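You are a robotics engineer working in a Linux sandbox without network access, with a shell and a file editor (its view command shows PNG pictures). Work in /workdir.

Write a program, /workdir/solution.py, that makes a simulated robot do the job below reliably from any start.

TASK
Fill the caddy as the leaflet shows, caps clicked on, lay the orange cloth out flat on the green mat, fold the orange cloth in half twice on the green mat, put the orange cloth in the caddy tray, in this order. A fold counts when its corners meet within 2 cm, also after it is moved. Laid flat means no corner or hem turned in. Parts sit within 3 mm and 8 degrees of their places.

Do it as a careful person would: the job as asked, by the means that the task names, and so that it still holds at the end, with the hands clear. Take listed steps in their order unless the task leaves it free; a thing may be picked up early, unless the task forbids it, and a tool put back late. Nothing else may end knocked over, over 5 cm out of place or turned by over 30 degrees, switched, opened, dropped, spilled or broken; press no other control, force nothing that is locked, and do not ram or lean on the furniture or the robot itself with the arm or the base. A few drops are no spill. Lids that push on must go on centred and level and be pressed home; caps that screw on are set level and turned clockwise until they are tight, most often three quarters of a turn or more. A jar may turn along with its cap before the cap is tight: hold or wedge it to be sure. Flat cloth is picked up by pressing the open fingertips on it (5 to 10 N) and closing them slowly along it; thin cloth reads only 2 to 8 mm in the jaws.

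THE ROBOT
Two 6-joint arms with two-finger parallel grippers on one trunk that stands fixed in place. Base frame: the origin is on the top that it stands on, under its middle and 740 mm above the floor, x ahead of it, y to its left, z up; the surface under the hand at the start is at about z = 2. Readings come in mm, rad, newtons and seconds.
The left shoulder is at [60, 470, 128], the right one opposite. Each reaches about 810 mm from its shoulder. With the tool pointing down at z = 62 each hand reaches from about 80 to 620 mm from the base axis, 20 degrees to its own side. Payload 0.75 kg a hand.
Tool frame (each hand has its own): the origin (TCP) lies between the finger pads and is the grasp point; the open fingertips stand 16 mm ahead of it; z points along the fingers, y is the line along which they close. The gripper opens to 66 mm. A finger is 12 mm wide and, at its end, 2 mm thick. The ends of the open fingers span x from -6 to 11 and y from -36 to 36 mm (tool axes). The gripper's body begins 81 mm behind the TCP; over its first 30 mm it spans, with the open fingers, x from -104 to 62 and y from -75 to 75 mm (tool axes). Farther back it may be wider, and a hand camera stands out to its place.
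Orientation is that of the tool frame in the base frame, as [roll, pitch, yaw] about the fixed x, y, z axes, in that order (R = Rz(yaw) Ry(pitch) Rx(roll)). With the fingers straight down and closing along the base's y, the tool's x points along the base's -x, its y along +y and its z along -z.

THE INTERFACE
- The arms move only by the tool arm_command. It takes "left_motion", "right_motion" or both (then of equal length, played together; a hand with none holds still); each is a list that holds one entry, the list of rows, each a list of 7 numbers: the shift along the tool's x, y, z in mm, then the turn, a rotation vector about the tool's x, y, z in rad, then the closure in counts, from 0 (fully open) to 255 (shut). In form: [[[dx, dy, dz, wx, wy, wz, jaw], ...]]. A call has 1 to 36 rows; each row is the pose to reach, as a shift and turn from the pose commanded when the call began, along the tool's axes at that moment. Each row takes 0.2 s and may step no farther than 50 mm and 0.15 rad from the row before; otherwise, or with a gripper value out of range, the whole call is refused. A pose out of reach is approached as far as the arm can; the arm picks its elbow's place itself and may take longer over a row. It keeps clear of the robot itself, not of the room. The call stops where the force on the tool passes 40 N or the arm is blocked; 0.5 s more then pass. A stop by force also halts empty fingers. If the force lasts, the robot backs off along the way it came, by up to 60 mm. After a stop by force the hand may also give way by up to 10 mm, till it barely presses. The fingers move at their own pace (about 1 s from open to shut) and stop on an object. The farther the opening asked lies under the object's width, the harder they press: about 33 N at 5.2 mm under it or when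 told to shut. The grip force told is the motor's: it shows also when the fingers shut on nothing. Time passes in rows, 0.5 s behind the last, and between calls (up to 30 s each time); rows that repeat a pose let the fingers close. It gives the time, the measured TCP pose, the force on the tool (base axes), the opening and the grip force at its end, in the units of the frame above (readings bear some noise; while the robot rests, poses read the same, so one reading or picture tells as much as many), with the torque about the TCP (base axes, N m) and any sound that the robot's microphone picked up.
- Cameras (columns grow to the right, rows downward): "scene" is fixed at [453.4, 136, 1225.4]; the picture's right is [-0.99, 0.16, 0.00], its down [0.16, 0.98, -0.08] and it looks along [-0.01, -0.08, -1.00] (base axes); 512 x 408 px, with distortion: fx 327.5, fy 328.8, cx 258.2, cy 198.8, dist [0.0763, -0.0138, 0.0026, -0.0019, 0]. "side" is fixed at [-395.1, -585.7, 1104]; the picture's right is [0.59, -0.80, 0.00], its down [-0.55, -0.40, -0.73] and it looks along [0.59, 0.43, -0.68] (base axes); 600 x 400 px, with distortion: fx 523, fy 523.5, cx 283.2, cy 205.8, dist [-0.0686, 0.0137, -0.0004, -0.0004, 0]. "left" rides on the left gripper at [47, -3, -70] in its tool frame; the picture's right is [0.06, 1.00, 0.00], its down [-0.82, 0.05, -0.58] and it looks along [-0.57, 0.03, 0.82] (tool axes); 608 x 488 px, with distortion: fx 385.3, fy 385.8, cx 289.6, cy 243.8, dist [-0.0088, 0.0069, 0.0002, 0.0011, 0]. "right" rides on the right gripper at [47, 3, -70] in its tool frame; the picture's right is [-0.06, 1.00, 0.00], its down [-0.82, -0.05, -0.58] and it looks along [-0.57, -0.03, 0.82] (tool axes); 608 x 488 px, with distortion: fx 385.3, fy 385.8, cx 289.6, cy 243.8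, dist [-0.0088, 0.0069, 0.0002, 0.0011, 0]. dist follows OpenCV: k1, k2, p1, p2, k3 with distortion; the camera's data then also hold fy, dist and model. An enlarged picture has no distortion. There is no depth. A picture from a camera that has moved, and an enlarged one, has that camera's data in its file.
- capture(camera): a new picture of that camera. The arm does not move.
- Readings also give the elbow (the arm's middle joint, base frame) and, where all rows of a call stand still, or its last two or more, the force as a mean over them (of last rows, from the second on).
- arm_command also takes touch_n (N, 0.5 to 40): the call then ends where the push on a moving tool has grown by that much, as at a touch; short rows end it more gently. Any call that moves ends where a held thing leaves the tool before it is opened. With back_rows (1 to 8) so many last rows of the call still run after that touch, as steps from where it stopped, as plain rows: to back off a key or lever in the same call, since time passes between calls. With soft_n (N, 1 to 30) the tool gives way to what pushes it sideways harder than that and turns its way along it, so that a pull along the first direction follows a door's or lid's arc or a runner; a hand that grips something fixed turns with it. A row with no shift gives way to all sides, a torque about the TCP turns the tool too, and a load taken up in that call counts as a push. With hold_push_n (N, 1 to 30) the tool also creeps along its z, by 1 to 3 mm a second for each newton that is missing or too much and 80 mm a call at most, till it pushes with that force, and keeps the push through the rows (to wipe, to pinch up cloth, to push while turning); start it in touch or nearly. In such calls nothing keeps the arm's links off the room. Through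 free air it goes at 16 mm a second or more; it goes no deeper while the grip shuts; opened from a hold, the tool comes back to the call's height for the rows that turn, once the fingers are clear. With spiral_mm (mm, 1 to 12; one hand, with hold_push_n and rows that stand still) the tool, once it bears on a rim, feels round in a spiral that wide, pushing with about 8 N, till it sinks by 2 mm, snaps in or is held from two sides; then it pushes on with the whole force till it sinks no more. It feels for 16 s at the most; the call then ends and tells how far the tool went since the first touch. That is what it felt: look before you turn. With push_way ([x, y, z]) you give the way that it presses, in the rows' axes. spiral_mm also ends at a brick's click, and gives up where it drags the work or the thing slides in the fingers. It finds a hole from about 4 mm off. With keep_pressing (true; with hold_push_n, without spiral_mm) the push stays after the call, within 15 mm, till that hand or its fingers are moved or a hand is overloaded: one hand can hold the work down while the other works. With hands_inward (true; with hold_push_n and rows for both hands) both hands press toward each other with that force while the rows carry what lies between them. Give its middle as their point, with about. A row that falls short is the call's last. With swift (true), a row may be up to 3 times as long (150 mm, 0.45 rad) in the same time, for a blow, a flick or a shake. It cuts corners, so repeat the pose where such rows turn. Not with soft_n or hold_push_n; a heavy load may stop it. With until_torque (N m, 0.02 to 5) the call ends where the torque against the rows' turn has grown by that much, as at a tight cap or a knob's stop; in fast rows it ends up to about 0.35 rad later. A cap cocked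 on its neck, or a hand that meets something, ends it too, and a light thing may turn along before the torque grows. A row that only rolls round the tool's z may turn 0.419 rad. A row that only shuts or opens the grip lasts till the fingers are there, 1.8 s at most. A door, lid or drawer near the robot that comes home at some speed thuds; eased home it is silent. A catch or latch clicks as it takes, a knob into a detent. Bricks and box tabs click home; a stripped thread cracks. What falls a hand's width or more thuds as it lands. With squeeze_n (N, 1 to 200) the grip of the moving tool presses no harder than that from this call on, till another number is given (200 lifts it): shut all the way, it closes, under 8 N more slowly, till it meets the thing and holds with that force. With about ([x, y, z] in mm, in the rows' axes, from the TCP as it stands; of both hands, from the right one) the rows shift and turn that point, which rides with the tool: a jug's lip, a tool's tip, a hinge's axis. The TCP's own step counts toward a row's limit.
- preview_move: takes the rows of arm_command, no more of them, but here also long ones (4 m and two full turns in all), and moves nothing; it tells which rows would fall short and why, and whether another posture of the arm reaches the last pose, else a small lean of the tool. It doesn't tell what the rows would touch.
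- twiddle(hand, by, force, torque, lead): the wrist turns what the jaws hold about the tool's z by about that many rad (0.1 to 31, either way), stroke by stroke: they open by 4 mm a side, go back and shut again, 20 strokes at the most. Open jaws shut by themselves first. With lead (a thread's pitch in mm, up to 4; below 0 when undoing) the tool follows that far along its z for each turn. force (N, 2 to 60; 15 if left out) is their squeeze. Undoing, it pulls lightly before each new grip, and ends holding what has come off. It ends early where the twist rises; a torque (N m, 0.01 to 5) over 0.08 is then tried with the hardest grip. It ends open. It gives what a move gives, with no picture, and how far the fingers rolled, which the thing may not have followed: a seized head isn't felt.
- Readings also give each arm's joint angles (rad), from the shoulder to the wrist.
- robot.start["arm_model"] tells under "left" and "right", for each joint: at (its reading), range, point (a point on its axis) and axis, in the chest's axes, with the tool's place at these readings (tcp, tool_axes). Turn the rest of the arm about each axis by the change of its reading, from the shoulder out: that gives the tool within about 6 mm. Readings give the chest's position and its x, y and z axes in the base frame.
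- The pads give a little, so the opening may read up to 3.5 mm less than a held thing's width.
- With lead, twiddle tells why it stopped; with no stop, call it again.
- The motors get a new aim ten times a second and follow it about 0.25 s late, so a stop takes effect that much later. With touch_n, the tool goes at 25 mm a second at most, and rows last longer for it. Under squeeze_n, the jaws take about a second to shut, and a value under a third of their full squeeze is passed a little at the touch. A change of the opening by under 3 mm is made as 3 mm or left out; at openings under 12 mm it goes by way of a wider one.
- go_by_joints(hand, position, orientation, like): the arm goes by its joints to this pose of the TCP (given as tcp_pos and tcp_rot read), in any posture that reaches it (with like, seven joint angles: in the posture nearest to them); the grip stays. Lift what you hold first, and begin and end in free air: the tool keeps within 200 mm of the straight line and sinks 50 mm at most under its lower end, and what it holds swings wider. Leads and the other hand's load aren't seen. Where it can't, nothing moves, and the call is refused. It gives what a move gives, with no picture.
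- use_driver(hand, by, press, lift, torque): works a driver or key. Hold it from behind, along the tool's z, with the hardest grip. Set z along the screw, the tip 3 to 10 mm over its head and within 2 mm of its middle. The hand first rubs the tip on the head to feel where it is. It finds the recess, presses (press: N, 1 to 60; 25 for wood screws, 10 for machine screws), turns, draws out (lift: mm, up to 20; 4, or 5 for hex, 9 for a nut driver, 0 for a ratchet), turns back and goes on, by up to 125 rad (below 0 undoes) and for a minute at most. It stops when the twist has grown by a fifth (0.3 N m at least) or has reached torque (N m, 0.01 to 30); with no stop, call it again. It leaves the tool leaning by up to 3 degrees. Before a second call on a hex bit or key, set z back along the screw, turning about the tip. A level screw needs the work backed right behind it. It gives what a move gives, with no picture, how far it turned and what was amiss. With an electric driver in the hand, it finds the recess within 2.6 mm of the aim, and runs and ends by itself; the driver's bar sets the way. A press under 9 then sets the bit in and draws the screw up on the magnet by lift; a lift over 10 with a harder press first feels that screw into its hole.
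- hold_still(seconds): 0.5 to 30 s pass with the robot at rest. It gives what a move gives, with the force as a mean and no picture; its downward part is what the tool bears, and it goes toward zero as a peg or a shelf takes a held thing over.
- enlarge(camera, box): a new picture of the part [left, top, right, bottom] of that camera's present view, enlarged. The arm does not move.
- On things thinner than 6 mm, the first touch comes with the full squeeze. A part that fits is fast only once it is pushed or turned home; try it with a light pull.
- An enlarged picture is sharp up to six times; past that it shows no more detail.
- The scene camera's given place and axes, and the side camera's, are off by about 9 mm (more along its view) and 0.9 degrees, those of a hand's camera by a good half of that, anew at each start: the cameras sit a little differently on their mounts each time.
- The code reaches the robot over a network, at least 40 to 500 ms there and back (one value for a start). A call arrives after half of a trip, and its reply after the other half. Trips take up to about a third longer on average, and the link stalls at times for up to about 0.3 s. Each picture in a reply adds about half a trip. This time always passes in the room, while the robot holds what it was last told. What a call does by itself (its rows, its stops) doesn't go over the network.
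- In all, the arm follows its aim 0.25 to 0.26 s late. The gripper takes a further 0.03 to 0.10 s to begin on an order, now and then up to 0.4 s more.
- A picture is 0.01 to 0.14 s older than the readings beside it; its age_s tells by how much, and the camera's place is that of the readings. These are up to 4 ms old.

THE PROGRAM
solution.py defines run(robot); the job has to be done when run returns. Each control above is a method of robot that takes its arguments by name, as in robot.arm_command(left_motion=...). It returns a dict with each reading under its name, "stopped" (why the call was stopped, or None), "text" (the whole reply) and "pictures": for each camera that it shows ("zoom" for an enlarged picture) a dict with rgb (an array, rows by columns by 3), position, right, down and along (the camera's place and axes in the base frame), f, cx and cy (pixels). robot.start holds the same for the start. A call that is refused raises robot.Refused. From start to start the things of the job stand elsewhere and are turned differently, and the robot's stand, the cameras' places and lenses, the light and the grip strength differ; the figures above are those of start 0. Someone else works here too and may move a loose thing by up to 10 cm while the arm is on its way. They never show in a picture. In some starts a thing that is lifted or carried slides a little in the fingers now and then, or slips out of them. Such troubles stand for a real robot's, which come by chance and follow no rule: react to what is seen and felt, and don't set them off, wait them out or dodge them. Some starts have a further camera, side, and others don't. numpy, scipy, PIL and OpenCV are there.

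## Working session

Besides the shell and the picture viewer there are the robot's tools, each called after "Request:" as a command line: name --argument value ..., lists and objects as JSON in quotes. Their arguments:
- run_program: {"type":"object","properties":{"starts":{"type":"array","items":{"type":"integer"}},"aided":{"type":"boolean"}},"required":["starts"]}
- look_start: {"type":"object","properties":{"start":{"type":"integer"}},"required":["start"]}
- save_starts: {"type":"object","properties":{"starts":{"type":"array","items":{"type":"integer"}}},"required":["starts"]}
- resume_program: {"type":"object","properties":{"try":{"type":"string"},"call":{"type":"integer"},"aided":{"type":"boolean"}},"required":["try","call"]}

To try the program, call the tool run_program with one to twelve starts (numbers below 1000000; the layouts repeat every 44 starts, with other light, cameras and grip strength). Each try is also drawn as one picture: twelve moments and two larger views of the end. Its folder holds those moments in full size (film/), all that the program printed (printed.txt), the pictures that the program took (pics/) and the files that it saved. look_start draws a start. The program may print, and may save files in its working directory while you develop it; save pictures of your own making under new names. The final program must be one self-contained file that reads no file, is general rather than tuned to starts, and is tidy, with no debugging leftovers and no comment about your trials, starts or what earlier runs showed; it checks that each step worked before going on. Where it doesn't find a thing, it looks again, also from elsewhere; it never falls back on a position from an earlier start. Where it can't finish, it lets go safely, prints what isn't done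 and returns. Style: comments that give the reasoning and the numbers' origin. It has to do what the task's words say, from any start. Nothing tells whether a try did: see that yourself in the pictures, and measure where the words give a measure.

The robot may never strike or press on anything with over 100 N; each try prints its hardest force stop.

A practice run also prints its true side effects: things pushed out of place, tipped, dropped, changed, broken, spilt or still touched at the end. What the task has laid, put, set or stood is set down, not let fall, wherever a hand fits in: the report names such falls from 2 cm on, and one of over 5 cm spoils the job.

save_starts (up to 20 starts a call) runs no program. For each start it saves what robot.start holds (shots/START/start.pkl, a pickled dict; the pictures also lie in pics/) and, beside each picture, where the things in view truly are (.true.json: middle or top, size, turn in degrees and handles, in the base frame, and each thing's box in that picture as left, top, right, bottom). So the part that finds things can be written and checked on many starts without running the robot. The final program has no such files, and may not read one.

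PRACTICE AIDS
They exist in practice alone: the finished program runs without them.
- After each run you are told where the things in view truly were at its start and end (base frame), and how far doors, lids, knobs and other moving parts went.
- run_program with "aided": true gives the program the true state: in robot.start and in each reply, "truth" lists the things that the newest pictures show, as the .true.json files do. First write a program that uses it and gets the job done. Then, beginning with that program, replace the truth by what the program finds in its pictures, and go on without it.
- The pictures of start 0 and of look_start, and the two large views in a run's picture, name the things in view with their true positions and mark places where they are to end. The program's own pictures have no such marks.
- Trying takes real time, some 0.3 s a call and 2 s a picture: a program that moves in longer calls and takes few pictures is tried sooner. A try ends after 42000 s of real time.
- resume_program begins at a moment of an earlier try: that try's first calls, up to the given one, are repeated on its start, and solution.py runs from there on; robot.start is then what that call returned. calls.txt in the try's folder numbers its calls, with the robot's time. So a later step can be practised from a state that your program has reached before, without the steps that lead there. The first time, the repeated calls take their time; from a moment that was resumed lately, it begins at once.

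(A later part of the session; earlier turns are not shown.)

```bash
cd /workdir; cat src/f_cloth.py
```

```text
# ---------------------------------------------------------------------------
# The cloth's outline on the table.
# ---------------------------------------------------------------------------

CLOTH_SIDE, CLOTH_TOP = 276.0, 3.0


def largest(mask):
    count, labels, stats, _ = cv2.connectedComponentsWithStats(mask.astype(np.uint8))
    return labels == 1 + np.argmax(stats[1:, cv2.CC_STAT_AREA]) if count > 1 else mask


def cloth_and_table(camera):
    """Where a picture shows the cloth, and where it shows the bare mat, table or caddy."""
    rgb = camera.rgb
    smooth = cv2.GaussianBlur(rgb.astype(np.float32), (0, 0), 0.7)
    cloth = grown(orange(rgb), 1) & (smooth[..., 0] > 1.12 * smooth[..., 1])
    cloth = binary_fill_holes(cv2.morphologyEx(cloth.astype(np.uint8), cv2.MORPH_OPEN, np.ones((2, 2))))
    # The glossy fingers mirror the table's blue.
    return cloth, grown(green(rgb) | blue(rgb), 2) & ~cloth & ~grown(robot_mask(rgb) | camera.fingers, 3)


class Vertex:
    """A point where the outline turns outward.

    A free corner of the cloth is sharp and square, with straight hems; where a fold or a crumple
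    makes the vertex, it seldom is all three.  `belief` tells from 0 to 1 how much it looks free.
    """

    def __init__(self, rim, place):
        nearest = np.argmin(length(rim - place))
        bend, middles, self.hems = min((self.sides(rim, nearest + k) for k in range(-8, 9, 2)), key=lambda s: s[0])
        steps = np.linalg.lstsq(self.hems.T * [1, -1], middles[1] - middles[0], rcond=None)[0]
        blunt = length(rim - middles[0] - steps[0] * self.hems[0]).min()
        skew = np.arcsin(np.clip(self.hems[0] @ self.hems[1], -1, 1))
        self.flaw = length([bend / 3, skew / 0.17, blunt / 3.5])
        self.place, self.belief = place, 1 / (1 + (self.flaw / 1.5) ** 4)
        self.outward = unit(place - rim[(nearest + np.arange(-40, 41)) % len(rim)].mean(0))

    def along_hem(self, side):
        """The way out along one hem: the one turned counter-clockwise from `outward` for side 1, the other for -1."""
        angle = max(side * wrap(bearing(-hem) - bearing(self.outward)) for hem in self.hems)
        return turn(Z * side * np.clip(angle, 0.5, 1.05)) @ self.outward

    @staticmethod
    def sides(rim, index):
        """Lines along the rim from 5 to 32 mm on either side, and how far the rim strays from them."""
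        points = rim[(index + np.outer([1, -1], np.arange(5, 32))) % len(rim)]
        middles, ways = points.mean(1), unit(points[:, 14:].mean(1) - points[:, :13].mean(1))
        return np.abs(np.cross(points - middles[:, None], ways[:, None])[..., 2]).max(1).sum(), middles, ways


class Outline:
    """The cloth's footprint, from pictures taken from several sides, in cells of 1 mm."""

    def __init__(self, cameras, around, half=330, z=CLOTH_TOP):
        self.cameras, self.origin = cameras, at_height(np.round(around) - half, z)
        size = (2 * half + 1,) * 2
        points = self.origin + np.stack([*np.indices(size), np.zeros(size)], -1)
        covered, bare = np.zeros((2, *size), bool)
        for camera in cameras:
            pixels = camera.project(points)
            for cells, mask in zip((covered, bare), cloth_and_table(camera)):
                cells |= sample(np.pad(mask, 1).astype(np.float32), pixels + 1) > 0.5
        # What stands high seems to lie farther off, so only what no picture shows bare is counted.
        self.mask = largest(covered & ~bare & (points[..., 0] < 620))
        self.area = self.mask.sum()
        self.found = self.area > 400
        if self.found:
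            self.middle = points[self.mask].mean(0)
            self.inside = distance_transform_edt(self.mask) - distance_transform_edt(~self.mask)
            contour = max(cv2.findContours(self.mask.astype(np.uint8), cv2.RETR_EXTERNAL, cv2.CHAIN_APPROX_NONE)[0], key=len)
            # So much of the rim has no bare table beside it: a finger or the picture's border cuts it.
            self.cut = self.world(contour[~grown(bare, 4)[contour[:, 0, 1], contour[:, 0, 0]]])
            rim = gaussian_filter1d(self.world(contour), 1.0, axis=0, mode="wrap")
            run = np.r_[0, np.cumsum(length(np.diff(rim, axis=0)))]
            self.rim = np.stack([np.interp(np.arange(run[-1]), run, rim[:, k]) for k in range(3)], -1)
            self.hull = self.world(cv2.approxPolyDP(cv2.convexHull(contour), 5.0, True))

    def world(self, contour):
        return self.origin + np.c_[contour[:, 0, ::-1], np.zeros(len(contour))]

    def vertices(self):
        return [Vertex(self.rim, place) for place in self.hull]

    def depth(self, points):
        """How far these points lie inside the footprint."""
        return sample(self.inside, (np.asarray(points) - self.origin)[..., 1::-1])

    def box(self, along):
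        """The smallest rectangle around the footprint: its axes, the first one nearest to `along`, and its size."""
        angle = np.radians(cv2.minAreaRect(self.rim[:, :2].astype(np.float32))[2])
        axes = turn(Z * (bearing(along) + wrap(4 * (angle - bearing(along))) / 4))
        return axes, np.ptp(self.rim @ axes[:, :2], axis=0)

    def corners(self, along):
        """The outermost points, seen along that way: far left, far right, near right, near left."""
        axes = self.box(along)[0]
        return np.array([self.farthest(axes @ way) for way in ([1, 1, 0], [1, -1, 0], [-1, -1, 0], [-1, 1, 0])])

    def farthest(self, way):
        return self.rim[np.argmax(self.rim @ way)]

    def edge(self, point, inward, within=30):
        """Where a line that comes in this way meets the cloth, near this point."""
        line = point + np.arange(-within, within, 0.5)[:, None] * inward
        inside = self.depth(line) > 0 if self.found else [True]
        if inside[0] or not np.any(inside):
            raise Setback("the cloth is not where it was")
        return line[np.argmax(inside)]

    def pinch_near(self, vertex, along, width, inset):
        """The spot nearest to a vertex where both fingertips, `width` apart, stand so far inside."""
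        offsets = np.stack([*np.indices((61, 61)) * 2.0 - 60, np.zeros((61, 61))], -1).reshape(-1, 3)
        feet = np.array([a * width / 2 * along + b * 5 * np.cross(Z, along) for a in (-1, 1) for b in (-1, 1)])
        shortfall = np.maximum(0, inset - self.depth(vertex + offsets[:, None] + feet)).mean(1)
        return vertex + offsets[np.argmin(length(offsets) + 8 * shortfall)]


# ---------------------------------------------------------------------------
# Hands on the cloth.  A spot is where a hand's fingertips are, with the tool's axes.
# ---------------------------------------------------------------------------

PINCH_WIDTH = 36.0
DRAG_LAG = 6.0  # how far a pressed hand trails its command
HELD = 0.7  # the jaws read 2 mm or more on cloth, and 0 on nothing
HAND = np.vstack([HAND_BODY, finger_points(PINCH_WIDTH)])


def tip_of(arm):
    return arm.pose[0] + arm.pose[1] @ TIP


def holds(arm):
    return arm.jaw == SHUT and arm.width > HELD


def drawn_back(spot, distance):
    return tip_pose(spot[0] - distance * spot[1][:, 2], spot[1])


def apart(*poses):
    """Whether the two hands have room beside each other in these poses."""
    left, right = (place + HAND @ axes.T for place, axes in poses)
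    return length(poses[0][0] - poses[1][0]) > 330 or cKDTree(left).query(right)[0].min() > 18


class ClothHands:
    def __init__(self, rig):
        self.rig, self.mat = rig, rig.mat
        # The cloth is laid out as near to the robot's middle line as the mat allows.
        self.spot = self.mat.world([-20, min(-55 - self.mat.place[1], 58), CLOTH_TOP])
        self.along, self.left_way = self.mat.axes[:, 0], self.mat.axes[:, 1]
        self.tried = []  # where the cloth was held in vain since it was last laid

    def note(self, *a):
        pass

    def gap(self, pose):
        """The room between a hand and the furniture, the caddy, and the parts that stand in its wells."""
        points = pose[0] + HAND @ pose[1].T
        own = self.rig.caddy.own(points)
        boxes = ((np.r_[-CADDY_HALF, 0], np.r_[CADDY_HALF, CADDY_TOP]), ((86, -82, 0), (106, 0, 84)), ((76, -6, 0), (116, 34, 51)),
                 ((80, 52, 0), (112, 84, 99)))
        return min(room_gap(self.mat, points), *(box_gap(own, *box).min() for box in boxes))

    def hand_at(self, arm, tip, yaw, grounded=False, planning=False):
        """The pose with the fingertips at `tip`, leaning as little as reach and room ask; None if there is none.

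        On the table the hand leans only about the line of its fingertips, so that both touch.
        Plans leave some reach in hand for what a closer look may change.
        """
        own = arm.heading(tip)
        for elbow, lean in itertools.product((0.72, 0.55)[:2 - planning], np.arange(0, 0.61 if grounded else 1.01, 0.05)):
            axes = tool_axes(yaw, lean * np.sign(np.cos(yaw - own))) if grounded else tool_axes(own, lean, own - yaw)
            if arm.reaches(tip_pose(tip, axes), elbow) and self.gap(tip_pose(tip, axes)) > (8 if elbow > 0.7 else 3):
                return tip_pose(tip, axes)
        return None

    def eased(self, arm, tip, axes):
        """The pose with the fingertips at `tip`, leant away from the shoulder where the reach asks for it."""
        poses = [tip_pose(tip, turn(np.cross(level(arm.heading(tip)), Z) * lean) @ axes) for lean in np.arange(0, 0.71, 0.05)]
        return next((pose for pose in poses if arm.reaches(pose, 0.7)), poses[-1])

    def facing(self, arm, tip, axes):
        """A pose 100 mm from the spot, with that in the camera's view."""
        poses = [drawn_back((tip, turn(np.cross(level(arm.heading(tip)), Z) * lean) @ axes), 100) for lean in np.arange(0, 0.71, 0.05)]
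        return next((pose for pose in poses if arm.reaches(pose, 0.7)), poses[-1])

    def look(self, around, distance=470, whole=True):
        """The cloth's outline, seen from above by the hands that are free.

        They turn and look again while fingers hide a part of it, or of its part around that place.
        """
        rig, cameras = self.rig, []
        arms = [arm for arm in rig.arms if not holds(arm)]
        for spin in (0, 0.7, -0.7):
            views = {}
            for arm in arms:
                poses = (rig.view_of(arm, around, 0, lean, spin, distance, 0.15) for lean in np.arange(0.0, 0.9, 0.1))
                views[arm] = next((pose for pose in poses if arm.reaches(pose, 0.6)), rig.home(arm))
            rig.swing(views, jaws={arm: 0 for arm in arms})
            cameras += [rig.look(arm) for arm in arms]
            outline = Outline(cameras, around)
            if not outline.found or (whole | (length(outline.cut - around) < 90)).sum() < 8:
                break
        return outline

    def find(self, around):
        """Looks for the cloth there, and then all over the table."""
        for place in [around] + [self.mat.world([x, y, 0]) for x, y in ((0, -330), (0, 0), (-120, -200), (-50, 250))]:
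            outline = self.look(place)
            if outline.found and length(outline.middle - place) > 120:
                outline = self.look(outline.middle)
            if outline.area > 6000:
                return outline
        raise Trouble("the cloth was not found")

    def hover(self, poses):
        """Brings these hands to their poses, and any other empty one out of their way."""
        rig = self.rig
        if len(poses) == 1:
            rig.swing({arm: poses.get(arm) or rig.home(arm) for arm in rig.arms if not holds(arm)})
            return
        # The hands turn while they are well apart, and then come in straight.
        wide = {}
        for arm, (place, axes) in poses.items():
            options = [(place + share * unit(rig.home(arm)[0] - place), axes) for share in (90, 60, 30)]
            wide[arm] = next((pose for pose in options if arm.reaches(pose) and self.gap(pose) > 7), poses[arm])
        rig.swing({arm: rig.home(arm) for arm in rig.arms})
        rig.swing(wide)
        rig.move({arm: [pose] for arm, pose in poses.items()})

    def pressing(self, arms, force):
        """Options for a call that presses straight down.  Two hands can only press along their fingers."""
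        return dict(hold_push_n=force, **({"push_way": (arms[0].aim[1].T @ -Z).tolist()} if len(arms) == 1 else {}))

    def touch(self, spots, width, force):
        """Sets the fingertips on the cloth, so far apart."""
        rig, arms = self.rig, list(spots)
        rig.move({arm: [tip_pose(tip + 30 * Z, axes)] for arm, (tip, axes) in spots.items()},
                 jaws={arm: jaw_for(width) for arm in arms})
        rig.settle(arms, 1.5, 2)
        rig.move({arm: [tip_pose(tip + 4 * Z, axes)] for arm, (tip, axes) in spots.items()}, speed=60, free=False)
        rig.stay({arm: arm.jaw for arm in arms}, rows=3, **self.pressing(arms, force))

    def slide(self, orders, force, lag=DRAG_LAG):
        """Each hand shifts along the table in step with its slowly working fingers; orders are (shift, jaw)."""
        rows = {}
        for arm, (shift, jaw) in orders.items():
            before, arm.jaw = jaw_for(arm.width), jaw
            shares = (jaw_steps(arm, 6) - before) / (jaw - before) if abs(jaw - before) > 20 else np.linspace(0, 1, 7)[1:]
            ahead = lag * shift / max(length(shift), 1)
            rows[arm] = [tuple((place + ahead + share * shift, axes) for place, axes in (arm.reading, arm.aim)) for share in shares]
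        self.rig.send(rows, gradually=True, **(self.pressing(list(orders), force) if force else {}))
        for arm in orders:
            arm.goal, arm.target = arm.q, None

    def pinch(self, spots, width):
        """Gathers a ridge between the pressed fingertips; returns the hands that missed."""
        self.touch(spots, width, 7)
        self.slide({arm: (0 * Z, SHUT) for arm in spots}, 7)
        self.note("pinch")
        return [arm for arm in spots if arm.width < HELD]

    def lift(self, arms, height):
        for arm in arms:
            arm.target = None
        self.rig.move({arm: [self.eased(arm, tip_of(arm) + height * Z, arm.pose[1])] for arm in arms}, speed=120, free=False)
        for arm in arms:
            self.rig.fix_aim(arm)

    def let_go(self):
        """Leaves what the hands still hold of the cloth on the mat, and takes them away."""
        rig = self.rig
        last = next((arm for arm in rig.arms if holds(arm) and np.any(np.abs(self.mat.own(tip_of(arm))) > [*MAT_HALF, 40])), None)
        others = [arm for arm in rig.arms if arm is not last]
        rig.stay({arm: jaw_for(max(arm.width, 50)) for arm in others}, rows=2)
        rig.go_home(others)
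        if last:
            # It comes down aslant, toward the hand's own side, so that the cloth doesn't pile up.
            rig.rise([last])
            rig.fix_aim(last)
            side = np.sign(last.shoulder[1]) * Y
            for place in (at_height(290 * X - 60 * side, 290), at_height(self.spot - 20 * X + 140 * side, 16)):
< truncated lines 288-392 >
...f.rig.move({p.arm: [needed(p.pose(5))] for p in pinches}, speed=50, free=False)
        self.slide({p.arm: (22 * p.out, jaw_for(44)) for p in pinches}, 0, 2)
        self.note("open")
        self.lift([p.arm for p in pinches], 120)

    def trail_path(self, pinch, angle, scale=1.0):
        """Up to where the cloth hangs free, and down to the right at a flat angle; `scale` is for a cloth that hangs short."""
        way = scale * (TRAIL_END - TRAIL_START)
        stages = [(pinch.anchor, 40, 0), (0.6 * pinch.anchor + 0.4 * TRAIL_START, 230, 0.3), (TRAIL_START - 60 * Y, 372 * scale, 1),
                  (TRAIL_START, 372 * scale, 1), (TRAIL_START + 0.3 * way, 300 * scale, 1), (TRAIL_START + 0.88 * way, 30, 1), (TRAIL_START + way, 24, 1)]
        path = [needed(pinch.moved(place, angle * share).pose(height)) for place, height, share in stages]
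        return needed(pinch.arm.follows(path) and path), pinch.moved(TRAIL_START + way, angle)

    def take_first(self, outline):
        """The right hand pinches up the vertex that is most like a free corner and sticks out on its side."""
        def worth(vertex):
            offset = vertex.place - outline.middle
            return (vertex.belief + (length(offset) - offset[1] * (1 if outline.area < 0.3 * CLOTH_SIDE ** 2 else 0.4)) / 200
                    - sum(length(vertex.place - place) < 25 for place in self.tried))

        for vertex, side in itertools.product(sorted(outline.vertices(), key=worth, reverse=True), (1, -1)):
            try:
                pinch = needed(self.plan_pinch(self.rig.right, outline, vertex, vertex.along_hem(side), trail_turn(vertex)))
                self.trail_path(pinch, trail_turn(vertex))
            except Setback:
                continue
            self.note("trail", outline, [vertex])
            self.take(outline, [pinch])
            return pinch
        raise Trouble("the cloth lies out of reach")

    def look_closely(self, place):
        outline = self.look(place, 340, False)
        if not outline.found:
            raise Setback("the cloth is not where it was")
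        return outline

    def take_opposite(self, outline):
        """The right hand trails the cloth out and keeps hold; the left one pinches up the corner that came last."""
        rig = self.rig
        held = self.take_first(outline)
        angle, scale = trail_turn(held.vertex), 1.0
        for _ in range(3):
            path, held = self.trail_path(held, angle, scale)
            rig.move({held.arm: path[:4]}, speed=170, turning=0.9, rest=2, free=False)
            rig.move({held.arm: path[4:]}, speed=170, free=False)
            self.check_hold([held])
            outline = self.look_closely(held.anchor + 330 * scale * Y)
            vertex = Vertex(outline.rim, outline.farthest(Y))
            pinch = next(filter(None, (self.plan_pinch(rig.left, outline, vertex, vertex.along_hem(side), np.pi / 4) for side in (-1, 1))), None)
            self.note("far %.1f/%.0f%s" % (vertex.flaw, length(vertex.place - held.anchor), "-" if not pinch else "S" if pinch.out[0] < 0 else "T"), outline, [vertex])
            if pinch:
                self.take(outline, [pinch])
                return pinch, held
            # A cloth that hung short has ended beyond the left hand's reach, so it is trailed again, less far.
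            angle, scale = 0, np.clip((length(vertex.place - held.anchor) + 10) / 372, 0.65, scale - 0.05)
            rig.swing({rig.left: rig.home(rig.left)})
        raise Setback("the far corner is out of reach")

    def take_apex(self, held, other):
        """The right hand lets its end of the triangle go, and pinches up the apex, where the top layer is the longer one."""
        rig = self.rig
        self.release([other])
        outline = self.look_closely((held.anchor + other.anchor) / 2 - 195 * self.along)
        # Where the two layers' corners both show, the top one has come to lie on the left.
        vertex = Vertex(outline.rim, outline.farthest(-self.along))
        vertex = max([vertex] + [v for v in outline.vertices() if v.flaw < 1.7 and (v.place - vertex.place) @ self.along < 30
                                 and 20 < length(v.place - vertex.place) < 90], key=lambda v: v.place @ self.left_way)
        self.note("apex %.1f" % vertex.flaw, outline, [vertex])
        line = unit(held.anchor - vertex.place)
        pinch = needed(self.plan_pinch(rig.right, outline, vertex, vertex.along_hem(-1), wrap(bearing(self.left_way) - bearing(line))))
        # The left hand leans out of the way if it has to.
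        poses = (tip_pose(tip_of(rig.left), turn(np.cross(Z, line) * lean) @ rig.left.pose[1]) for lean in (0, 0.25, 0.5))
        rig.move({rig.left: [needed(next((pose for pose in poses if rig.left.reaches(pose) and self.gap(pose) > 3 and all(
            apart(pose, other) for other in (pinch.pose(0, True), pinch.open_pose(110, False)))), None))]}, free=False)
        self.take(outline, [pinch])
        return held, pinch

    def lay_paths(self, pinches, lead, span, scale=1.0):
        """Both hands' paths up to where the cloth hangs, out to `span`, and down to where it lies.

        The hands go the way `lead`, and the cloth follows them; `scale` is for a shorter one.
        """
        line, middle = pinches[0].anchor - pinches[1].anchor, (pinches[0].anchor + pinches[1].anchor) / 2
        angle = wrap(bearing(self.left_way) - bearing(line))
        left, right = (turn(Z * angle) @ p.beyond for p in pinches)
        # The hands use all the room between the easel and the robot.  The left one keeps to its
        # place beside the caddy, however far the right one goes out.
        start = self.spot - 200 * lead + (CLOTH_SIDE / 2 - left @ self.left_way) * self.left_way
        gathered = max(0, (left + right) @ lead / 2)
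        end, scale = start + (scale * 372 - gathered) * lead, min(scale, 1 - gathered / CLOTH_SIDE)

        def held(left, share, distance):
            places = left, left - distance * turn(Z * angle * share) @ unit(line)
            return [p.moved(place, angle * share) for p, place in zip(pinches, places)]

        stages, first = [], max(NARROWEST, length(line))
        for share in np.linspace(0, 1, 5):
            place = middle + (start - first / 2 * self.left_way - middle) * share + first / 2 * turn(Z * angle * share) @ unit(line)
            stages.append((held(place, share, first), min(305, 45 + 400 * share)))
        # The hem touches down with the hands at about 250 mm.  A flat descent there keeps it from turning under.
        stages += [(held(place, 1, span), height) for place, height in
                   ((start, 305), (start + 30 * scale * lead, 268 * scale), (start + 140 * scale * lead, 195 * scale), (end - 45 * lead, 30), (end, 24))]
        poses = [[needed(p.pose(height)) for p in pair] for pair, height in stages]
        paths = dict(zip(self.rig.arms, map(list, zip(*poses))))
        if pinches[0].planned_only:
            needed(all(apart(*pair) for pair in poses) and all(arm.follows(path) for arm, path in paths.items()))
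        return paths, stages[-1][0]

    def lay(self, pinches, lead, scale=1.0):
        """Hangs the cloth taut between the hands and lays it down.  Returns the pinches, still held just above the table."""
        rig = self.rig
        asked = max(NARROWEST, length(pinches[0].anchor - pinches[1].anchor))
        paths = self.lay_paths(pinches, lead, asked, scale)[0]
        rig.move({arm: path[:5] for arm, path in paths.items()}, speed=160, turning=0.8, rest=1, free=False)
        # The right hand steps outward until the hands no longer get apart: then the cloth is taut.
        span = first = length(tip_of(rig.left) - tip_of(rig.right))
        while asked < 322:
            asked += 15
            rig.move({rig.right: [self.lay_paths(pinches, lead, asked, scale)[0][rig.right][5]]}, free=False)
            before, span = span, length(tip_of(rig.left) - tip_of(rig.right))
            if span - before < 8:
                break
        self.note("taut %.0f from %.0f asked %.0f F%.0f" % (span, first, asked, rig.right.force[1] - rig.left.force[1]))
        self.check_hold(pinches)
        paths, ends = self.lay_paths(pinches, lead, span + 2, scale)
        rig.move({arm: path[6:] for arm, path in paths.items()}, speed=140, free=False)
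        self.note("laid")
        self.check_hold(pinches)
        self.tried = []
        return ends

    def open_up(self, outline):
        """Lays the cloth out, however it lies."""
        opposite = self.take_opposite(outline)
        neighbours = self.take_apex(*self.lay(opposite, self.along, 0.75))
        self.release(self.lay(neighbours, -self.along))

    def lay_again(self, outline):
        """Lays an open cloth anew from two clean neighbouring corners; False if the hands find no such pair."""
        offers = []
        for pair in itertools.permutations(outline.vertices(), 2):
            line = pair[0].place - pair[1].place
            angle, aside = wrap(bearing(self.left_way) - bearing(line)), np.cross(Z, unit(line))
            aside *= np.sign((pair[0].place - outline.middle) @ aside)
            # No cloth lies beyond the line between neighbours.
            if (225 < length(line) < 290 and abs(angle) < 1.75 and max(v.flaw for v in pair) < 1.9
                    and ((outline.rim - pair[0].place) @ aside).max() < 15
                    and not any(length(v.place - place) < 25 for v in pair for place in self.tried)):
                offers.append((pair[0].flaw + pair[1].flaw + abs(angle) / 2 + (CLOTH_SIDE - length(line)) / 20, pair, unit(line), angle, aside))
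        for _, pair, line, angle, aside in sorted(offers, key=lambda offer: offer[0]):
            pinches = [self.plan_pinch(arm, outline, vertex, vertex.along_hem(side), angle) for arm, vertex, side in
                       zip(self.rig.arms, pair, np.sign(np.cross(line, aside)[2]) * np.array([1, -1]))]
            # The same face stays up.
            lead = self.along * np.sign(turn(Z * angle) @ aside @ self.along)
            try:
                needed(all(pinches) and all(apart(*poses) for poses in itertools.product(
                    *((p.open_pose(), p.pose(0, True), p.open_pose(110, False)) for p in pinches))))
                self.lay_paths(pinches, lead, length(pinches[0].anchor - pinches[1].anchor))
            except Setback:
                continue
            self.note("pair 0", outline, pair)
            self.take(outline, pinches)
            self.release(self.lay(pinches, lead))
            return True
        return False

    def stroke(self, outline, sign, least):
        """Presses on both far corners (sign 1) or both near ones, and draws them to their places, or beyond.

        That straightens their hem and the sides, and unrolls what is turned under at the other end.
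        """
        rig, out = self.rig, sign * self.along
        corners = outline.corners(X)[[0, 1] if sign > 0 else [3, 2]]
        shifts = self.spot + CLOTH_SIDE / 2 * out + (CLOTH_SIDE / 2 + 4) * np.outer([1, -1], self.left_way) - corners
        shifts += out * max(0, least - (shifts @ out).mean())
        # Cloth can only be drawn: what the hands have in common sideways must not outweigh the pull.
        common, pull = shifts.mean(0) @ self.left_way, (shifts @ out).mean()
        shifts -= (common - np.clip(common, -pull / 2, pull / 2)) * self.left_way
        spots = {}
        for arm, corner, shift in zip(rig.arms, corners, shifts):
            options = []
            for spin in np.arange(-2.8, 2.81, 0.4):
                yaw = arm.heading(corner) + spin
                tip = outline.pinch_near(corner, level(yaw + np.pi / 2), 14, 8)
                poses = [self.hand_at(arm, tip + step, yaw, True) for step in (0 * Z, 1.2 * shift, 70 * Z)]
                if all(poses) and self.gap(tip_pose(tip, poses[1][1])) > 5:
                    options.append((max(pose[1][2, 2] for pose in poses) + 0.02 * abs(spin), tip, poses[1][1]))
            spots[arm] = min(needed(options), key=lambda option: option[0])[1:]
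        self.hover({arm: self.eased(arm, tip + 80 * Z, axes) for arm, (tip, axes) in spots.items()})
        self.touch(spots, 14, 4)
        self.slide({arm: (shift, arm.jaw) for arm, shift in zip(rig.arms, shifts)}, 4)
        self.note("stroked %s" % shifts[:, :2].round().tolist())
        self.lift(rig.arms, 110)

    def is_flat(self, outline, shortest):
        """Four clean corners in their places on the mat, with the whole cloth between them and no side under `shortest`."""
        corners = outline.corners(X)
        sides = length(corners - np.roll(corners, 1, 0))
        flaws = [Vertex(outline.rim, corner).flaw for corner in corners]
        off = np.abs(self.mat.own(corners) - self.mat.own(self.spot))[:, :2] - CLOTH_SIDE / 2
        self.note("square %.3f sides %s flaws %s off %.0f hidden %d" % (outline.area / CLOTH_SIDE ** 2, sides.round(), np.round(flaws, 1), np.abs(off).max(), len(outline.cut)))
        return (outline.area > 0.96 * CLOTH_SIDE ** 2 and sides.min() > shortest and max(flaws) < 1.9
                and np.abs(off).max() < 22 and np.all(np.abs(self.mat.own(corners)[:, :2]) < MAT_HALF))

    def flatten(self, around):
        """Returns the outline of the cloth, flat on the mat."""
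        strokes = lays = sign = 0
        for _ in range(self.rounds):
            outline = self.find(around)
            around = outline.middle
            # A low wrinkle that three strokes have left in a hem is put up with.
            if self.is_flat(outline, CLOTH_SIDE - (9 if strokes < 3 else 16)):
                return outline
            try:
                corners = outline.corners(X)
                sides = length(corners - np.roll(corners, 1, 0))
                if outline.area > 0.82 * CLOTH_SIDE ** 2 and sides[1::2].mean() > 243 and length(around - self.spot) < 75 and strokes < 4:
                    # The ends take turns, and the first is the one that has farther to go.  A hem
                    # that is turned under at the other end takes twice its width to unroll.
                    sign = -sign if strokes else np.sign((self.spot - around) @ self.along)
                    others = corners[[2, 3] if sign > 0 else [0, 1]]
                    strokes += 1
                    self.note("smooth", outline)
                    least = 36 if max(Vertex(outline.rim, c).flaw for c in others) > 1.9 else 8
                    self.stroke(outline, sign, np.clip(2 * (CLOTH_SIDE - 4 - sides[::2].mean()), least, 52))
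                    continue
                strokes, lays, around = 0, lays + 1, self.spot
                if lays > 2 or not self.lay_again(outline):
                    lays = 0
                    self.open_up(outline)
            except Setback as setback:
                self.note("setback %s" % setback)
                self.let_go()
        raise Trouble("the cloth could not be laid flat")
```

```bash
cd /workdir; sed -n 275,400p src/f_cloth.py
```

```text
    def let_go(self):
        """Leaves what the hands still hold of the cloth on the mat, and takes them away."""
        rig = self.rig
        last = next((arm for arm in rig.arms if holds(arm) and np.any(np.abs(self.mat.own(tip_of(arm))) > [*MAT_HALF, 40])), None)
        others = [arm for arm in rig.arms if arm is not last]
        rig.stay({arm: jaw_for(max(arm.width, 50)) for arm in others}, rows=2)
        rig.go_home(others)
        if last:
            # It comes down aslant, toward the hand's own side, so that the cloth doesn't pile up.
            rig.rise([last])
            rig.fix_aim(last)
            side = np.sign(last.shoulder[1]) * Y
            for place in (at_height(290 * X - 60 * side, 290), at_height(self.spot - 20 * X + 140 * side, 16)):
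                rig.swing({last: self.eased(last, place, tool_axes(last.heading(place)))})
            self.tried.append(place)
            rig.stay({last: jaw_for(50)}, rows=2)
            rig.go_home([last])


# ---------------------------------------------------------------------------
# Laying the cloth out flat.
#
# A cloth that hangs from one corner has the opposite one lowest, and one that hangs from both has
# the other two lowest.  So the right hand trails the heap out by a corner, the left takes the far
# one, and they lay the cloth down as a triangle.  The right hand changes over to its apex, and
# they lay it again from these two neighbours.  The last wrinkles are wiped out.
# ---------------------------------------------------------------------------

# The trail runs near the robot, where the right hand gets high enough and the left one reaches its far end.
TRAIL_START, TRAIL_END = np.array([230.0, 20.0, CLOTH_TOP]), np.array([230.0, -415.0, CLOTH_TOP])

NARROWEST = 185.0  # between upright hands, each 150 mm wide


class Pinch:
    """One fingertip stays at `anchor`, and the other comes to it from `anchor + PINCH_WIDTH * out`."""

    def __init__(self, hands, arm, anchor, out, yaw, vertex):
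        self.hands, self.arm, self.anchor, self.out, self.yaw, self.vertex = hands, arm, anchor, out, yaw, vertex
        self.beyond, self.planned_only = vertex.place - anchor, True

    def moved(self, anchor, angle=0.0):
        other = copy.copy(self)
        other.anchor, other.yaw = anchor, self.yaw + angle
        other.out, other.beyond = turn(Z * angle) @ self.out, turn(Z * angle) @ self.beyond
        return other

    def open_pose(self, height=0.0, grounded=True):
        tip = self.anchor + self.out * PINCH_WIDTH / 2 + Z * height
        return self.hands.hand_at(self.arm, tip, self.yaw, grounded, self.planned_only)

    def pose(self, height=0.0, grounded=False):
        return self.hands.hand_at(self.arm, self.anchor + Z * height, self.yaw, grounded, self.planned_only)


def trail_turn(vertex):
    """The turn that has a vertex lead the trail, as far as the wrist allows."""
    return np.clip(wrap(bearing(-Y) - bearing(vertex.outward)), -1.6, 1.6)


def needed(pose):
    if not pose:
        raise Setback("a hand has no room there")
    return pose


class Flattening(ClothHands):
    def plan_pinch(self, arm, outline, vertex, out, angle=0.0):
        """A pinch that closes along `out`, which is along a hem: the cloth buckles most readily that way.

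        Of the two yaws that do so, the hand takes the one that suits a later turn by `angle`.
        """
        own = arm.heading(vertex.place) - angle / 2
        for twist in (0, 0.2, -0.2, 0.4, -0.4):
            along = turn(Z * twist) @ out
            anchor = outline.pinch_near(vertex.place, along, PINCH_WIDTH, 7) - along * PINCH_WIDTH / 2
            pinch = Pinch(self, arm, anchor, along, own + wrap(2 * (bearing(along) + np.pi / 2 - own)) / 2, vertex)
            if pinch.open_pose(0) and pinch.open_pose(110, False) and pinch.pose(0, True) and pinch.pose(40):
                return pinch
        return None

    def take(self, outline, pinches):
        """Each hand pinches up its vertex, after a look from close by; one that misses tries farther in."""
        rig, cameras = self.rig, outline.cameras
        self.tried += [p.vertex.place for p in pinches]
        self.hover({p.arm: p.open_pose(110, False) for p in pinches})
        for inset in (7, 11, 16):
            spots = {}
            for p in pinches:
                close = Outline(cameras + [rig.picture(p.arm)], p.vertex.place, 110)
                near = close.rim[length(close.rim - p.vertex.place) < 48] if close.found else []
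                if not len(near):
                    raise Setback("the cloth is not where it was")
                vertex = near[np.argmax(near @ p.vertex.outward)]
                middle = close.pinch_near(vertex, p.out, PINCH_WIDTH, inset)
                p.anchor = middle - p.out * PINCH_WIDTH / 2
                p.beyond, p.planned_only = vertex - p.anchor, False
                spots[p.arm] = (middle, needed(p.open_pose())[1])
            self.touch(spots, PINCH_WIDTH, 6)
            self.slide({p.arm: (-PINCH_WIDTH / 2 * p.out, SHUT) for p in pinches}, 6)
            self.note("shut")
            pinches, cameras = [p for p in pinches if not holds(p.arm)], []
            if not pinches:
                return
            self.lift([p.arm for p in pinches], 35)
            rig.move({p.arm: [needed(p.open_pose(110, False))] for p in pinches}, jaws={p.arm: 0 for p in pinches})
        raise Setback("the pinch missed the cloth")

    def check_hold(self, pinches):
        if not all(holds(p.arm) for p in pinches):
            raise Setback("the cloth slipped out")

    def release(self, pinches):
        """Lets go just above the table: a tip that is turned under would be pressed into a lasting crease.

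        The inner finger stays, and the outer one brushes the ridge outward.
        """
        self.rig.move({p.arm: [needed(p.pose(5))] for p in pinches}, speed=50, free=False)
        self.slide({p.arm: (22 * p.out, jaw_for(44)) for p in pinches}, 0, 2)
        self.note("open")
        self.lift([p.arm for p in pinches], 120)

    def trail_path(self, pinch, angle, scale=1.0):
        """Up to where the cloth hangs free, and down to the right at a flat angle; `scale` is for a cloth that hangs short."""
        way = scale * (TRAIL_END - TRAIL_START)
        stages = [(pinch.anchor, 40, 0), (0.6 * pinch.anchor + 0.4 * TRAIL_START, 230, 0.3), (TRAIL_START - 60 * Y, 372 * scale, 1),
```

```bash
cd /workdir; cat src/g_fold.py; cat x30.py; cat src/devk.py src/devc.py; cat dry7.py
```

```text
# ---------------------------------------------------------------------------
# Folding the cloth and putting it away.
#
# A cloth that hangs from the line of its fold has its halves level by their own weight, so the
# first fold is made by lifting it there and laying it down from its hems.  A pinch from above takes
# only the top layer of two; so for the second fold one hand raises the near end by the fold that
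# it still holds, the other gets a finger under both corners, and they turn that end over like a page.
# ---------------------------------------------------------------------------

FLAT_LEAN = 1.0  # with the jaws wide open, the gripper's body then just clears the table


def upper_side(axes):
    """The way from the lower finger to the upper one."""
    return axes[:, 1] * np.sign(axes[2, 1])


def lower_finger_at(point, axes, width):
    return tip_pose(point + (width / 2 + 1) * upper_side(axes), axes)


def lower_finger_of(arm):
    return tip_of(arm) - (arm.width / 2 + 1) * upper_side(arm.pose[1])


class Folding(Flattening):
    def __init__(self, rig):
        super().__init__(rig)
        # Folded once, the cloth lies along the mat's x, where each arm reaches both its ends.
        self.middle = self.mat.world([-22, min(-90 - self.mat.place[1], 10), CLOTH_TOP])

    def trim(self, arms, within=2.5):
        """Shifts the commands by what the tools lack of their targets; unlike settle() it learns nothing from that."""
        for _ in range(3):
            rows = {arm: [(arm.forward(arm.goal), arm.aim)] for arm in arms if length(arm.pose[0] - arm.target[0]) > within}
            if not rows:
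                return
            for arm in rows:
                arm.aim = (arm.aim[0] + 0.8 * (arm.pose[0] - arm.target[0]), arm.aim[1])
            self.rig.send(rows)

    def shift_and_grip(self, orders):
        """Each hand works its fingers evenly while it goes to a pose; orders are (pose, jaw)."""
        rows = {}
        for arm, (pose, arm.jaw) in orders.items():
            plan = self.rig.rows_for(arm, [between(arm.target or arm.pose, pose, share) for share in np.linspace(0.2, 1, 6)])
            rows[arm], arm.target = [(arm.forward(q), arm.command_for(q)) for q in plan], pose
        self.rig.send(rows, gradually=True)

    def trailing(self, arm, tip, axes, tilt):
        """The pose with the fingers tilted toward the cloth that trails to the right, as far as they can be."""
        for angle in np.arange(tilt, -0.01, -0.05):
            pose = tip_pose(tip, turn(-self.along * angle) @ axes)
            if arm.reaches(pose, 0.7):
                return pose
        return self.eased(arm, tip, turn(-self.along * tilt * (arm is self.rig.left)) @ axes)

    def fold_first(self, outline):
        """Returns the outline of the cloth folded once.  The left hand still holds the fold's near end."""
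        rig, right = self.rig, self.rig.right
        far_left, far_right, near_right, near_left = outline.corners(X)
        near, far = (near_left + near_right) / 2, (far_left + far_right) / 2
        line = unit(far - near)
        spots = {}
        for arm, end, inward in zip(rig.arms, (near, far), (line, -line)):
            tip = outline.edge(end, inward) + 11 * inward
            spots[arm] = tip, needed(self.hand_at(arm, tip, bearing(-line), True))[1]
        self.hover({arm: self.facing(arm, *spot) for arm, spot in spots.items()})
        for arm, inward in zip(rig.arms, (line, -line)):
            # The close look tells how far the hem is; where its middle is, the corners told better.
            tip, axes = spots[arm]
            spots[arm] = Outline([rig.picture(arm)], tip, 120).edge(tip - 11 * inward, inward, 14) + 11 * inward, axes
        missed = rig.arms
        for width in (33, 39, 45):
            missed = self.pinch({arm: spots[arm] for arm in missed}, width)
            if not missed:
                break
            self.lift(missed, 35)
        else:
            raise Setback("the pinch missed the cloth")
        self.lift(rig.arms, 45)
        middle, span = (spots[right][0] + spots[rig.left][0]) / 2, length(spots[right][0] - spots[rig.left][0])
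        end, angle = self.middle + 55 * self.left_way, wrap(bearing(self.along) - bearing(line))

        def go(steps, **options):
            rig.move({arm: [self.trailing(arm, at_height(place, z) + side * span / 2 * turn(Z * angle * share) @ line,
                                          tool_axes(bearing(-line) + angle * share), tilt) for place, z, share, tilt in steps]
                      for arm, side in zip(rig.arms, (-1, 1))}, speed=105, free=False, **options)

        # The hems touch down with the hands at 125 mm.  They are brought in at a glancing angle and
        # then drawn along, so that no corner stays turned under.
        reach = (end[1] + 262)
        steps = [(end - back * self.left_way, z, 1, tilt) for back, z, tilt in
                 ((reach, 158, 0.4), (reach - 18, 133, 0.45), (reach - 62, 110, 0.5), (reach - 165, 30, 0.6), (0, 15, 0.6))]
        go([(middle + 0.15 * (steps[0][0] - middle), 160, 0, 0), ((middle + steps[0][0]) / 2, 165, 0.5, 0.2), steps[0]], rest=3)
        self.note("hang")
        go(steps[1:])
        self.note("laid")
        place, axes = right.pose
        right.target = None
        self.shift_and_grip({right: ((place + 12 * self.left_way, axes), jaw_for(30))})
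        self.lift([right], 110)
        views = (rig.view_of(right, self.middle, 0, lean, 0, 420, 0.15) for lean in np.arange(0, 0.9, 0.1))
        rig.swing({right: next(pose for pose in views if right.reaches(pose, 0.6))}, jaws={right: 0})
        return Outline([rig.look(right)], self.middle)

    def fold_second(self, outline):
        rig, left, right = self.rig, self.rig.left, self.rig.right
        _, far_corner, near_corner, _ = outline.corners(X)
        along = unit(far_corner - near_corner)
        inward = np.cross(Z, along)
        # The raised end comes forward by so much that it doesn't draw the rest along, and toward the
        # corners by so much that its hem stays all but taut.
        fold_start, fold_axes = at_height(tip_of(left) - 18 * inward + 22 * along, 70), left.pose[1]
        left.target = None
        rig.move({left: [tip_pose(fold_start, fold_axes)]}, speed=60, free=False)
        self.trim([left], 5)
        outline = Outline([rig.picture(right)], self.middle)
        far_fold, far_corner, near_corner = (outline.farthest(way) for way in (along + inward, along - inward, -along - inward))
        self.shot("lifted %s" % np.round([far_fold[:2], far_corner[:2], near_corner[:2]]).tolist())
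        # The right hand leans away from the left one throughout: a turn in the cloth's plane would warp it.
        upright = turn(along * 0.42) @ tool_axes(bearing(along), 0, -np.pi / 2)
        flat = turn(-inward * FLAT_LEAN) @ upright

        def finger(depth, aside, z):
            return lower_finger_at(at_height(near_corner + depth * along + aside * inward, z), flat, FULL_WIDTH)

        rig.swing({right: finger(-35, -50, 70)}, jaws={right: 0})
        rig.move({right: [finger(-25, 10, 25), finger(-8, 58, 10)]}, speed=110)
        self.trim([right])
        self.shot("before", right)
        # The finger goes in where the edge is high, and rises as it makes for the corners: low down,
        # its tip would ride over the lower layer.
        for path in ([finger(20, 58, 8)], [finger(20, 54, 15), finger(20, 30, 16)]):
            rig.move({right: path}, speed=50, free=False)
            self.trim([right])
            self.shot("slid", right)
        corner_start = at_height(near_corner + 20 * along + 28 * inward, 21)
        self.shift_and_grip({right: (tip_pose(corner_start, flat), SHUT)})
        self.shot("clamped", right)
        if right.width < HELD:
            raise Setback("the fingers missed the corners")
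        held = tip_of(right) - near_corner
        fold_end = at_height(far_fold - 13 * along - 17 * inward, 20)
        corner_end = at_height(far_corner - (held @ along - 4) * along + (held @ inward - 3) * inward, 15)
        paths = {left: [], right: []}
        for share in np.linspace(0, 1, 11)[1:]:
            rise, turned = np.sin(np.pi * share), min(1, 1.6 * share)
            paths[left].append(self.eased(left, fold_start + share * (fold_end - fold_start) + rise * (62 * Z + 12 * inward),
                                          fold_axes @ turn(-Z * np.pi * turned)))
            axes = turn(inward * FLAT_LEAN * min(1, 1.3 * share)) @ flat
            paths[right].append(self.eased(right, corner_start + share * (corner_end - corner_start) + rise * 82 * Z, axes))
        rig.move(paths, speed=90, turning=0.8, free=False)
        self.trim(rig.arms, 3)
        self.shot("over %s" % np.round([fold_end[:2], corner_end[:2]]).tolist(), right, left)
        if min(left.width, right.width) < HELD:
            raise Setback("the cloth slipped out")
        # The left hand's lower finger stays between the layers while it opens.  The right hand's
        # near finger stays too, and then strokes the corners down, which stand up in front of it.
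        fold_axes, stroking = left.target[1], turn(-inward * 0.2) @ right.target[1]
        self.shift_and_grip({left: (lower_finger_at(fold_end, fold_axes, 22), jaw_for(22)),
                             right: (lower_finger_at(corner_end, stroking, 36), jaw_for(36))})
        self.shot("open", right)
        rig.move({left: [lower_finger_at(fold_end + step, fold_axes, 22) for step in (24 * inward + 8 * Z, 40 * inward + 70 * Z)],
                  right: [lower_finger_at(corner_end + 22 * along - 14 * inward + z * Z, stroking, 36) for z in (0, 90)]},
                 speed=60, free=False)
        self.shot("off", right)
        for arm in rig.arms:
            rig.fix_aim(arm)

    def is_folded(self, outline, size):
        """Whether the outline is a full rectangle of this size; a layer that is off would make it larger."""
        measured = outline.box(X)[1]
        self.note("box %s fill %.3f hidden %d" % (measured.round(), outline.area / measured.prod(), len(outline.cut)), outline)
        return np.all(np.abs(measured - size) < self.fold_slack) and outline.area > 0.8 * measured.prod()

    def carry(self, outline):
        """The left hand takes the second fold, which ties all layers together, and tows the cloth into the tray."""
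        rig, arm, caddy = self.rig, self.rig.left, self.rig.caddy
        _, _, near_right, near_left = outline.corners(X)
        tail = outline.box(X)[0][:, 0]

        def hand(tail):
            """The fingers close across the fold, the outer one lower.  For the reach's sake they lean along it too."""
            return turn(Z * bearing(tail)) @ turn(-Y * 0.45) @ turn(-X * 0.35 * tail[0] ** 2) @ tool_axes(np.pi / 2)

        edge = outline.edge((near_right + near_left) / 2, tail)
        for depth in (26, 32, 38):
            self.hover({arm: drawn_back((edge, hand(tail)), 110)})
            edge = Outline([rig.picture(arm)], edge, 120).edge(edge, tail, 20)
            # The outer finger slides on the mat, and pushes the edge up against the inner one, which stays.
            self.touch({arm: (edge + (depth - 8) / 2 * tail + 8 * Z, hand(tail))}, (depth + 8) / 0.9, 4)
            self.shot("down", arm)
            self.slide({arm: ((depth + 8) / 2 * tail, SHUT)}, 4, 11)
            if arm.width > HELD:
                break
            self.lift([arm], 35)
        else:
            raise Setback("the pinch missed the cloth")
        self.shot("pinched", arm)
        self.lift([arm], 10)
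        way, tray = caddy.axes[:, 1], caddy.world(TRAY_MIDDLE)
        route = [tip_of(arm)] + [at_height(tray + ahead * way + aside * X, z) for ahead, aside, z in
                                 (((edge - tray) @ way + 25, -30, 18), (-190, -16, 20), (-125, -8, 46), (-70, -5, 46), (20, -5, 32), (58, -12, 14))]
        path = []
        for start, end in zip(route, route[1:]):
            count = 1 + int(length(end - start) / 25)
            for k in range(count):
                # The hand turns as the cloth does, which follows it like a trailer 150 mm long.
                tail = unit(at_height(150 * tail - (end - start) / count, 0))
                path.append(tip_pose(start + (k + 1) / count * (end - start), hand(tail)))
        rig.move({arm: path}, speed=100, free=False)
        self.trim([arm], 4)
        self.shot("in", arm)
        rig.stay({arm: jaw_for(30)}, rows=3)
        rig.move({arm: [raised(path[-1], 40), raised(path[-1], 130)]}, speed=80, free=False)
        self.shot("off", arm)
        rig.fix_aim(arm)

    def fold(self, around):
        """Returns the outline of the cloth, folded twice.  A fold that came out badly is laid flat again."""
        for _ in range(self.fold_tries):
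            outline = self.flatten(around)
            self.note("flat", outline)
            around = self.middle
            try:
                outline = self.fold_first(outline)
                if self.is_folded(outline, (CLOTH_SIDE, CLOTH_SIDE / 2)):
                    self.fold_second(outline)
                    outline = self.find(around + 69 * X)
                    if self.is_folded(outline, CLOTH_SIDE / 2):
                        return outline
            except Setback as setback:
                self.note("setback %s" % setback)
            self.let_go()
        raise Trouble("the cloth could not be folded neatly")
def job(rig):
    r=rig.robot; r.quiet=True; DEV['shots']=1; DEV['cap']=400; DEV['hangs']=0; rig.survey(); save_state(); rig.caddy.empty=set(); w=Folding(rig)
    o=w.fold(rig.mat.world([0,-330,0])); w.carry(o); o=w.look(rig.caddy.world(TRAY_MIDDLE)); w.is_folded(o,138); w.note('end',o)
def run(robot): dev_run(robot,job)


# ---- dev: cloth notes ----
def _cnote(self,tag,o=None,pair=()):
    rig=self.rig; r=rig.robot
    if 'orange cloth' in r.truth:
        c=r.truth['orange cloth']; C=tw(c['own_corners']); t=f"{C.round().astype(int).tolist()} {c['lies_open']} {c['top_z']}"
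    else: C=np.zeros((4,3)); t=''
    extra=' '.join('c%d:%.0f/%.2f'%(np.argmin(length(C-v.place)),length(C-v.place).min(),v.belief) for v in pair)
    print(f"K #{len(r.log)+DEV.get('base',0)} t={r.last.get('time_s',0):.0f} w={time.time()-r.t0:.0f} |{tag} {extra}| {[a.width for a in rig.arms]} |{t}")
    if o is not None and not DEV.get('dry'):
        n=len(r.log)+DEV.get('base',0); save_state()
        pickle.dump(dict(cams=[{k:v for k,v in c.__dict__.items() if k!="smooth"} for c in o.cameras],around=o.origin+330,C=C,mat=rig.mat.place,tag=tag,marks=[(v.place,v.place) for v in pair]),open(f'o{n:03d}.pkl','wb'))
ClothHands.note=_cnote
Flattening.rounds=12; Folding.fold_slack=40; Folding.fold_tries=1
def _shot(self,tag,*arms):
    if DEV.get('shots',1):
        for a in arms: self.rig.picture(a)
    self.note(tag+' '+' '.join(str(tip_of(a).round().astype(int)).replace(' ',',') for a in self.rig.arms))
ClothHands.shot=_shot
_cn=ClothHands.note
def _cnote2(self,tag,o=None,pair=()):
    _cn(self,tag,o,pair)
    if tag.startswith('taut') and DEV.get('hangs') and not DEV.get('dry'):
        P=(tip_of(self.rig.left)+tip_of(self.rig.right))/2-120*Z
        film('side' if 'side' in self.rig.fixed_cameras else 'scene',P,220)
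ClothHands.note=_cnote2
def _cnote3(self,tag,o=None,pair=()):
    _cnote2(self,tag,o,pair)
    if tag.startswith(('trail','pair','smooth')) and self.rig.robot.last.get('time_s',0)>DEV.get('cap',1e9): raise Trouble('dev cap')
ClothHands.note=_cnote3
# ---- dev: caddy notes ----
NAMES=dict(zip(['spray','putty pot','swab tube','teal cap','purple cap','black cap','brush'],['screen spray','putty pot','yellow swab tube','teal spray cap','purple pot cap','black tube cap','red dust brush']))
SHOTS=[]
def tpart(p):
    t=DEV['rig'].robot.truth.get(NAMES[p.name])
    return (np.full(3,np.nan),None) if t is None else (tw(t['centre'])-Z*p.height/2,t.get('tilt'))
def _cnote(B,tag,part,*a):
    rig=B.rig; n=len(rig.robot.log)+DEV.get('base',0); f2=lambda v:np.array2string(np.asarray(v),precision=2); t=f'#{n} t={rig.robot.last.get("time_s")} {tag} {part and part.name}'
    tr=tpart(part) if part else None
    if tag=='found': print(t,[(p.name[:3],None if p.foot is None else length(p.foot-tpart(p)[0]).round(1).item()) for p in B.parts if not p.done])
    elif tag in('pick','put'): print(t.upper(),part.foot,'lean %.2f head %.2f gap %.1f'%(a[0].lean,a[0].heading,a[0].gap))
    elif tag=='spot': print('  ',t,'moved',f2(a[0].pose[0]-part.foot),'vs true',a[0].pose[0]-tr[0],tr[1],a[0].count,'%.2f'%a[0].share)
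    elif tag=='load': print('  ',t,'moved',f2((a[0].pose[0]-B.load_pose()[0])@B.arm.pose[1]),'tilt',(a[0].pose[1]-B.load_pose()[1])@B.arm.pose[1][:,:2]*57.3,'vs true',a[0].pose[0]-tr[0],tr[1],[round(float(f.share),2) for f in a[2]],'w',B.arm.width)
    elif tag=='well': print('  ',t,None if a[0] is None else f2(a[0]-rig.caddy.well(part.well)))
    elif tag in('hover','peck','in'): print('  ',t,f2(a[0]),'F',B.arm.force)
    elif tag=='press': print('  ',t,a[0],a[1].get('heard'),a[2],'true',tr[0]-tpart(part.on)[0],tr[1],tpart(part.on)[1],'F',B.arm.force)
    else: print(t,*a)
    cam=next((c for c in a if isinstance(c,Camera)),None)
    if cam: SHOTS.append(dict(n=n,tag=tag,part=part.name,cam={k:v for k,v in cam.__dict__.items() if k!='smooth'},pose=B.arm.pose,width=B.arm.width,mat=rig.mat.place,caddy=rig.caddy.place,truth={p.name:tpart(p) for p in B.parts},guess={p.name:p.foot for p in B.parts},hold=B.hold,load=B.load and B.load.name))
CaddyWork.note=_cnote
"""replay planning on saved outlines: dry7.py again|apex run:start:call ..."""
import sys; A=sys.argv[1:]; sys.argv=sys.argv[:1]
exec(open('/workdir/dry4.py').read().split('if len(sys.argv)==1:')[0])
G['holds']=lambda a:a.jaw==255
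def note2(s,tag,o=None,pair=()):
    S['tag']=tag[:12]
    if pair: print('   ',tag,' '.join('c%d:%.0f/%.1f'%(np.argmin(length(S['C']-v.place)),length(S['C']-v.place).min(),v.flaw) for v in pair))
    if tag=='shut': print('    shut',[(a.name[0],tip_of(a)[:2].round().tolist(),'lean %.2f'%np.arccos(-a.pose[1][2,2]),'q5 %.1f'%a.q[5]) for a in s.rig.arms if a.jaw==255])
ClothHands.note=note2
_n=G['needed']
def nd(p):
    if not p and os.environ.get('V'): f=traceback.extract_stack()[-2]; print('     no:',f.name,f.line[:70])
    return _n(p)
G['needed']=nd
for a in A[1:]:
    r,s,c=a.split(':'); d=pickle.load(open(f'/workdir/runs/{r}_start{s}/o{int(c):03d}.pkl','rb')); cams=[]
    for k in d['cams']:
        m=Camera.__new__(Camera); m.fingers=np.zeros((488,608),bool); m.__dict__.update(k); cams.append(m)
    o=Outline(cams,d['around']); rig,w=make(round(d['mat'][1]/50+.8)*50-40); S['poly']=o.rim[::4]; S['C']=d['C']; print(a); t=time.time()
    if A[0]=='again': attempt('again',lambda:print('  ->',w.lay_again(o),'%.1fs'%(time.time()-t)))
    else:
        st=pickle.load(open(f'/workdir/runs/{r}_start{s}/s{int(c):03d}.pkl','rb')); rig.left.q=rig.left.goal=st['arms'][0]['q']; rig.left.errors=st['arms'][0]['errors']; rig.left.target=None; rig.left.jaw=255
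        h=types.SimpleNamespace(anchor=at_height(tip_of(rig.left),3)); w.release=lambda p:None; w.look_closely=lambda p:o
        attempt('apex',lambda:w.take_apex(h,h))
```

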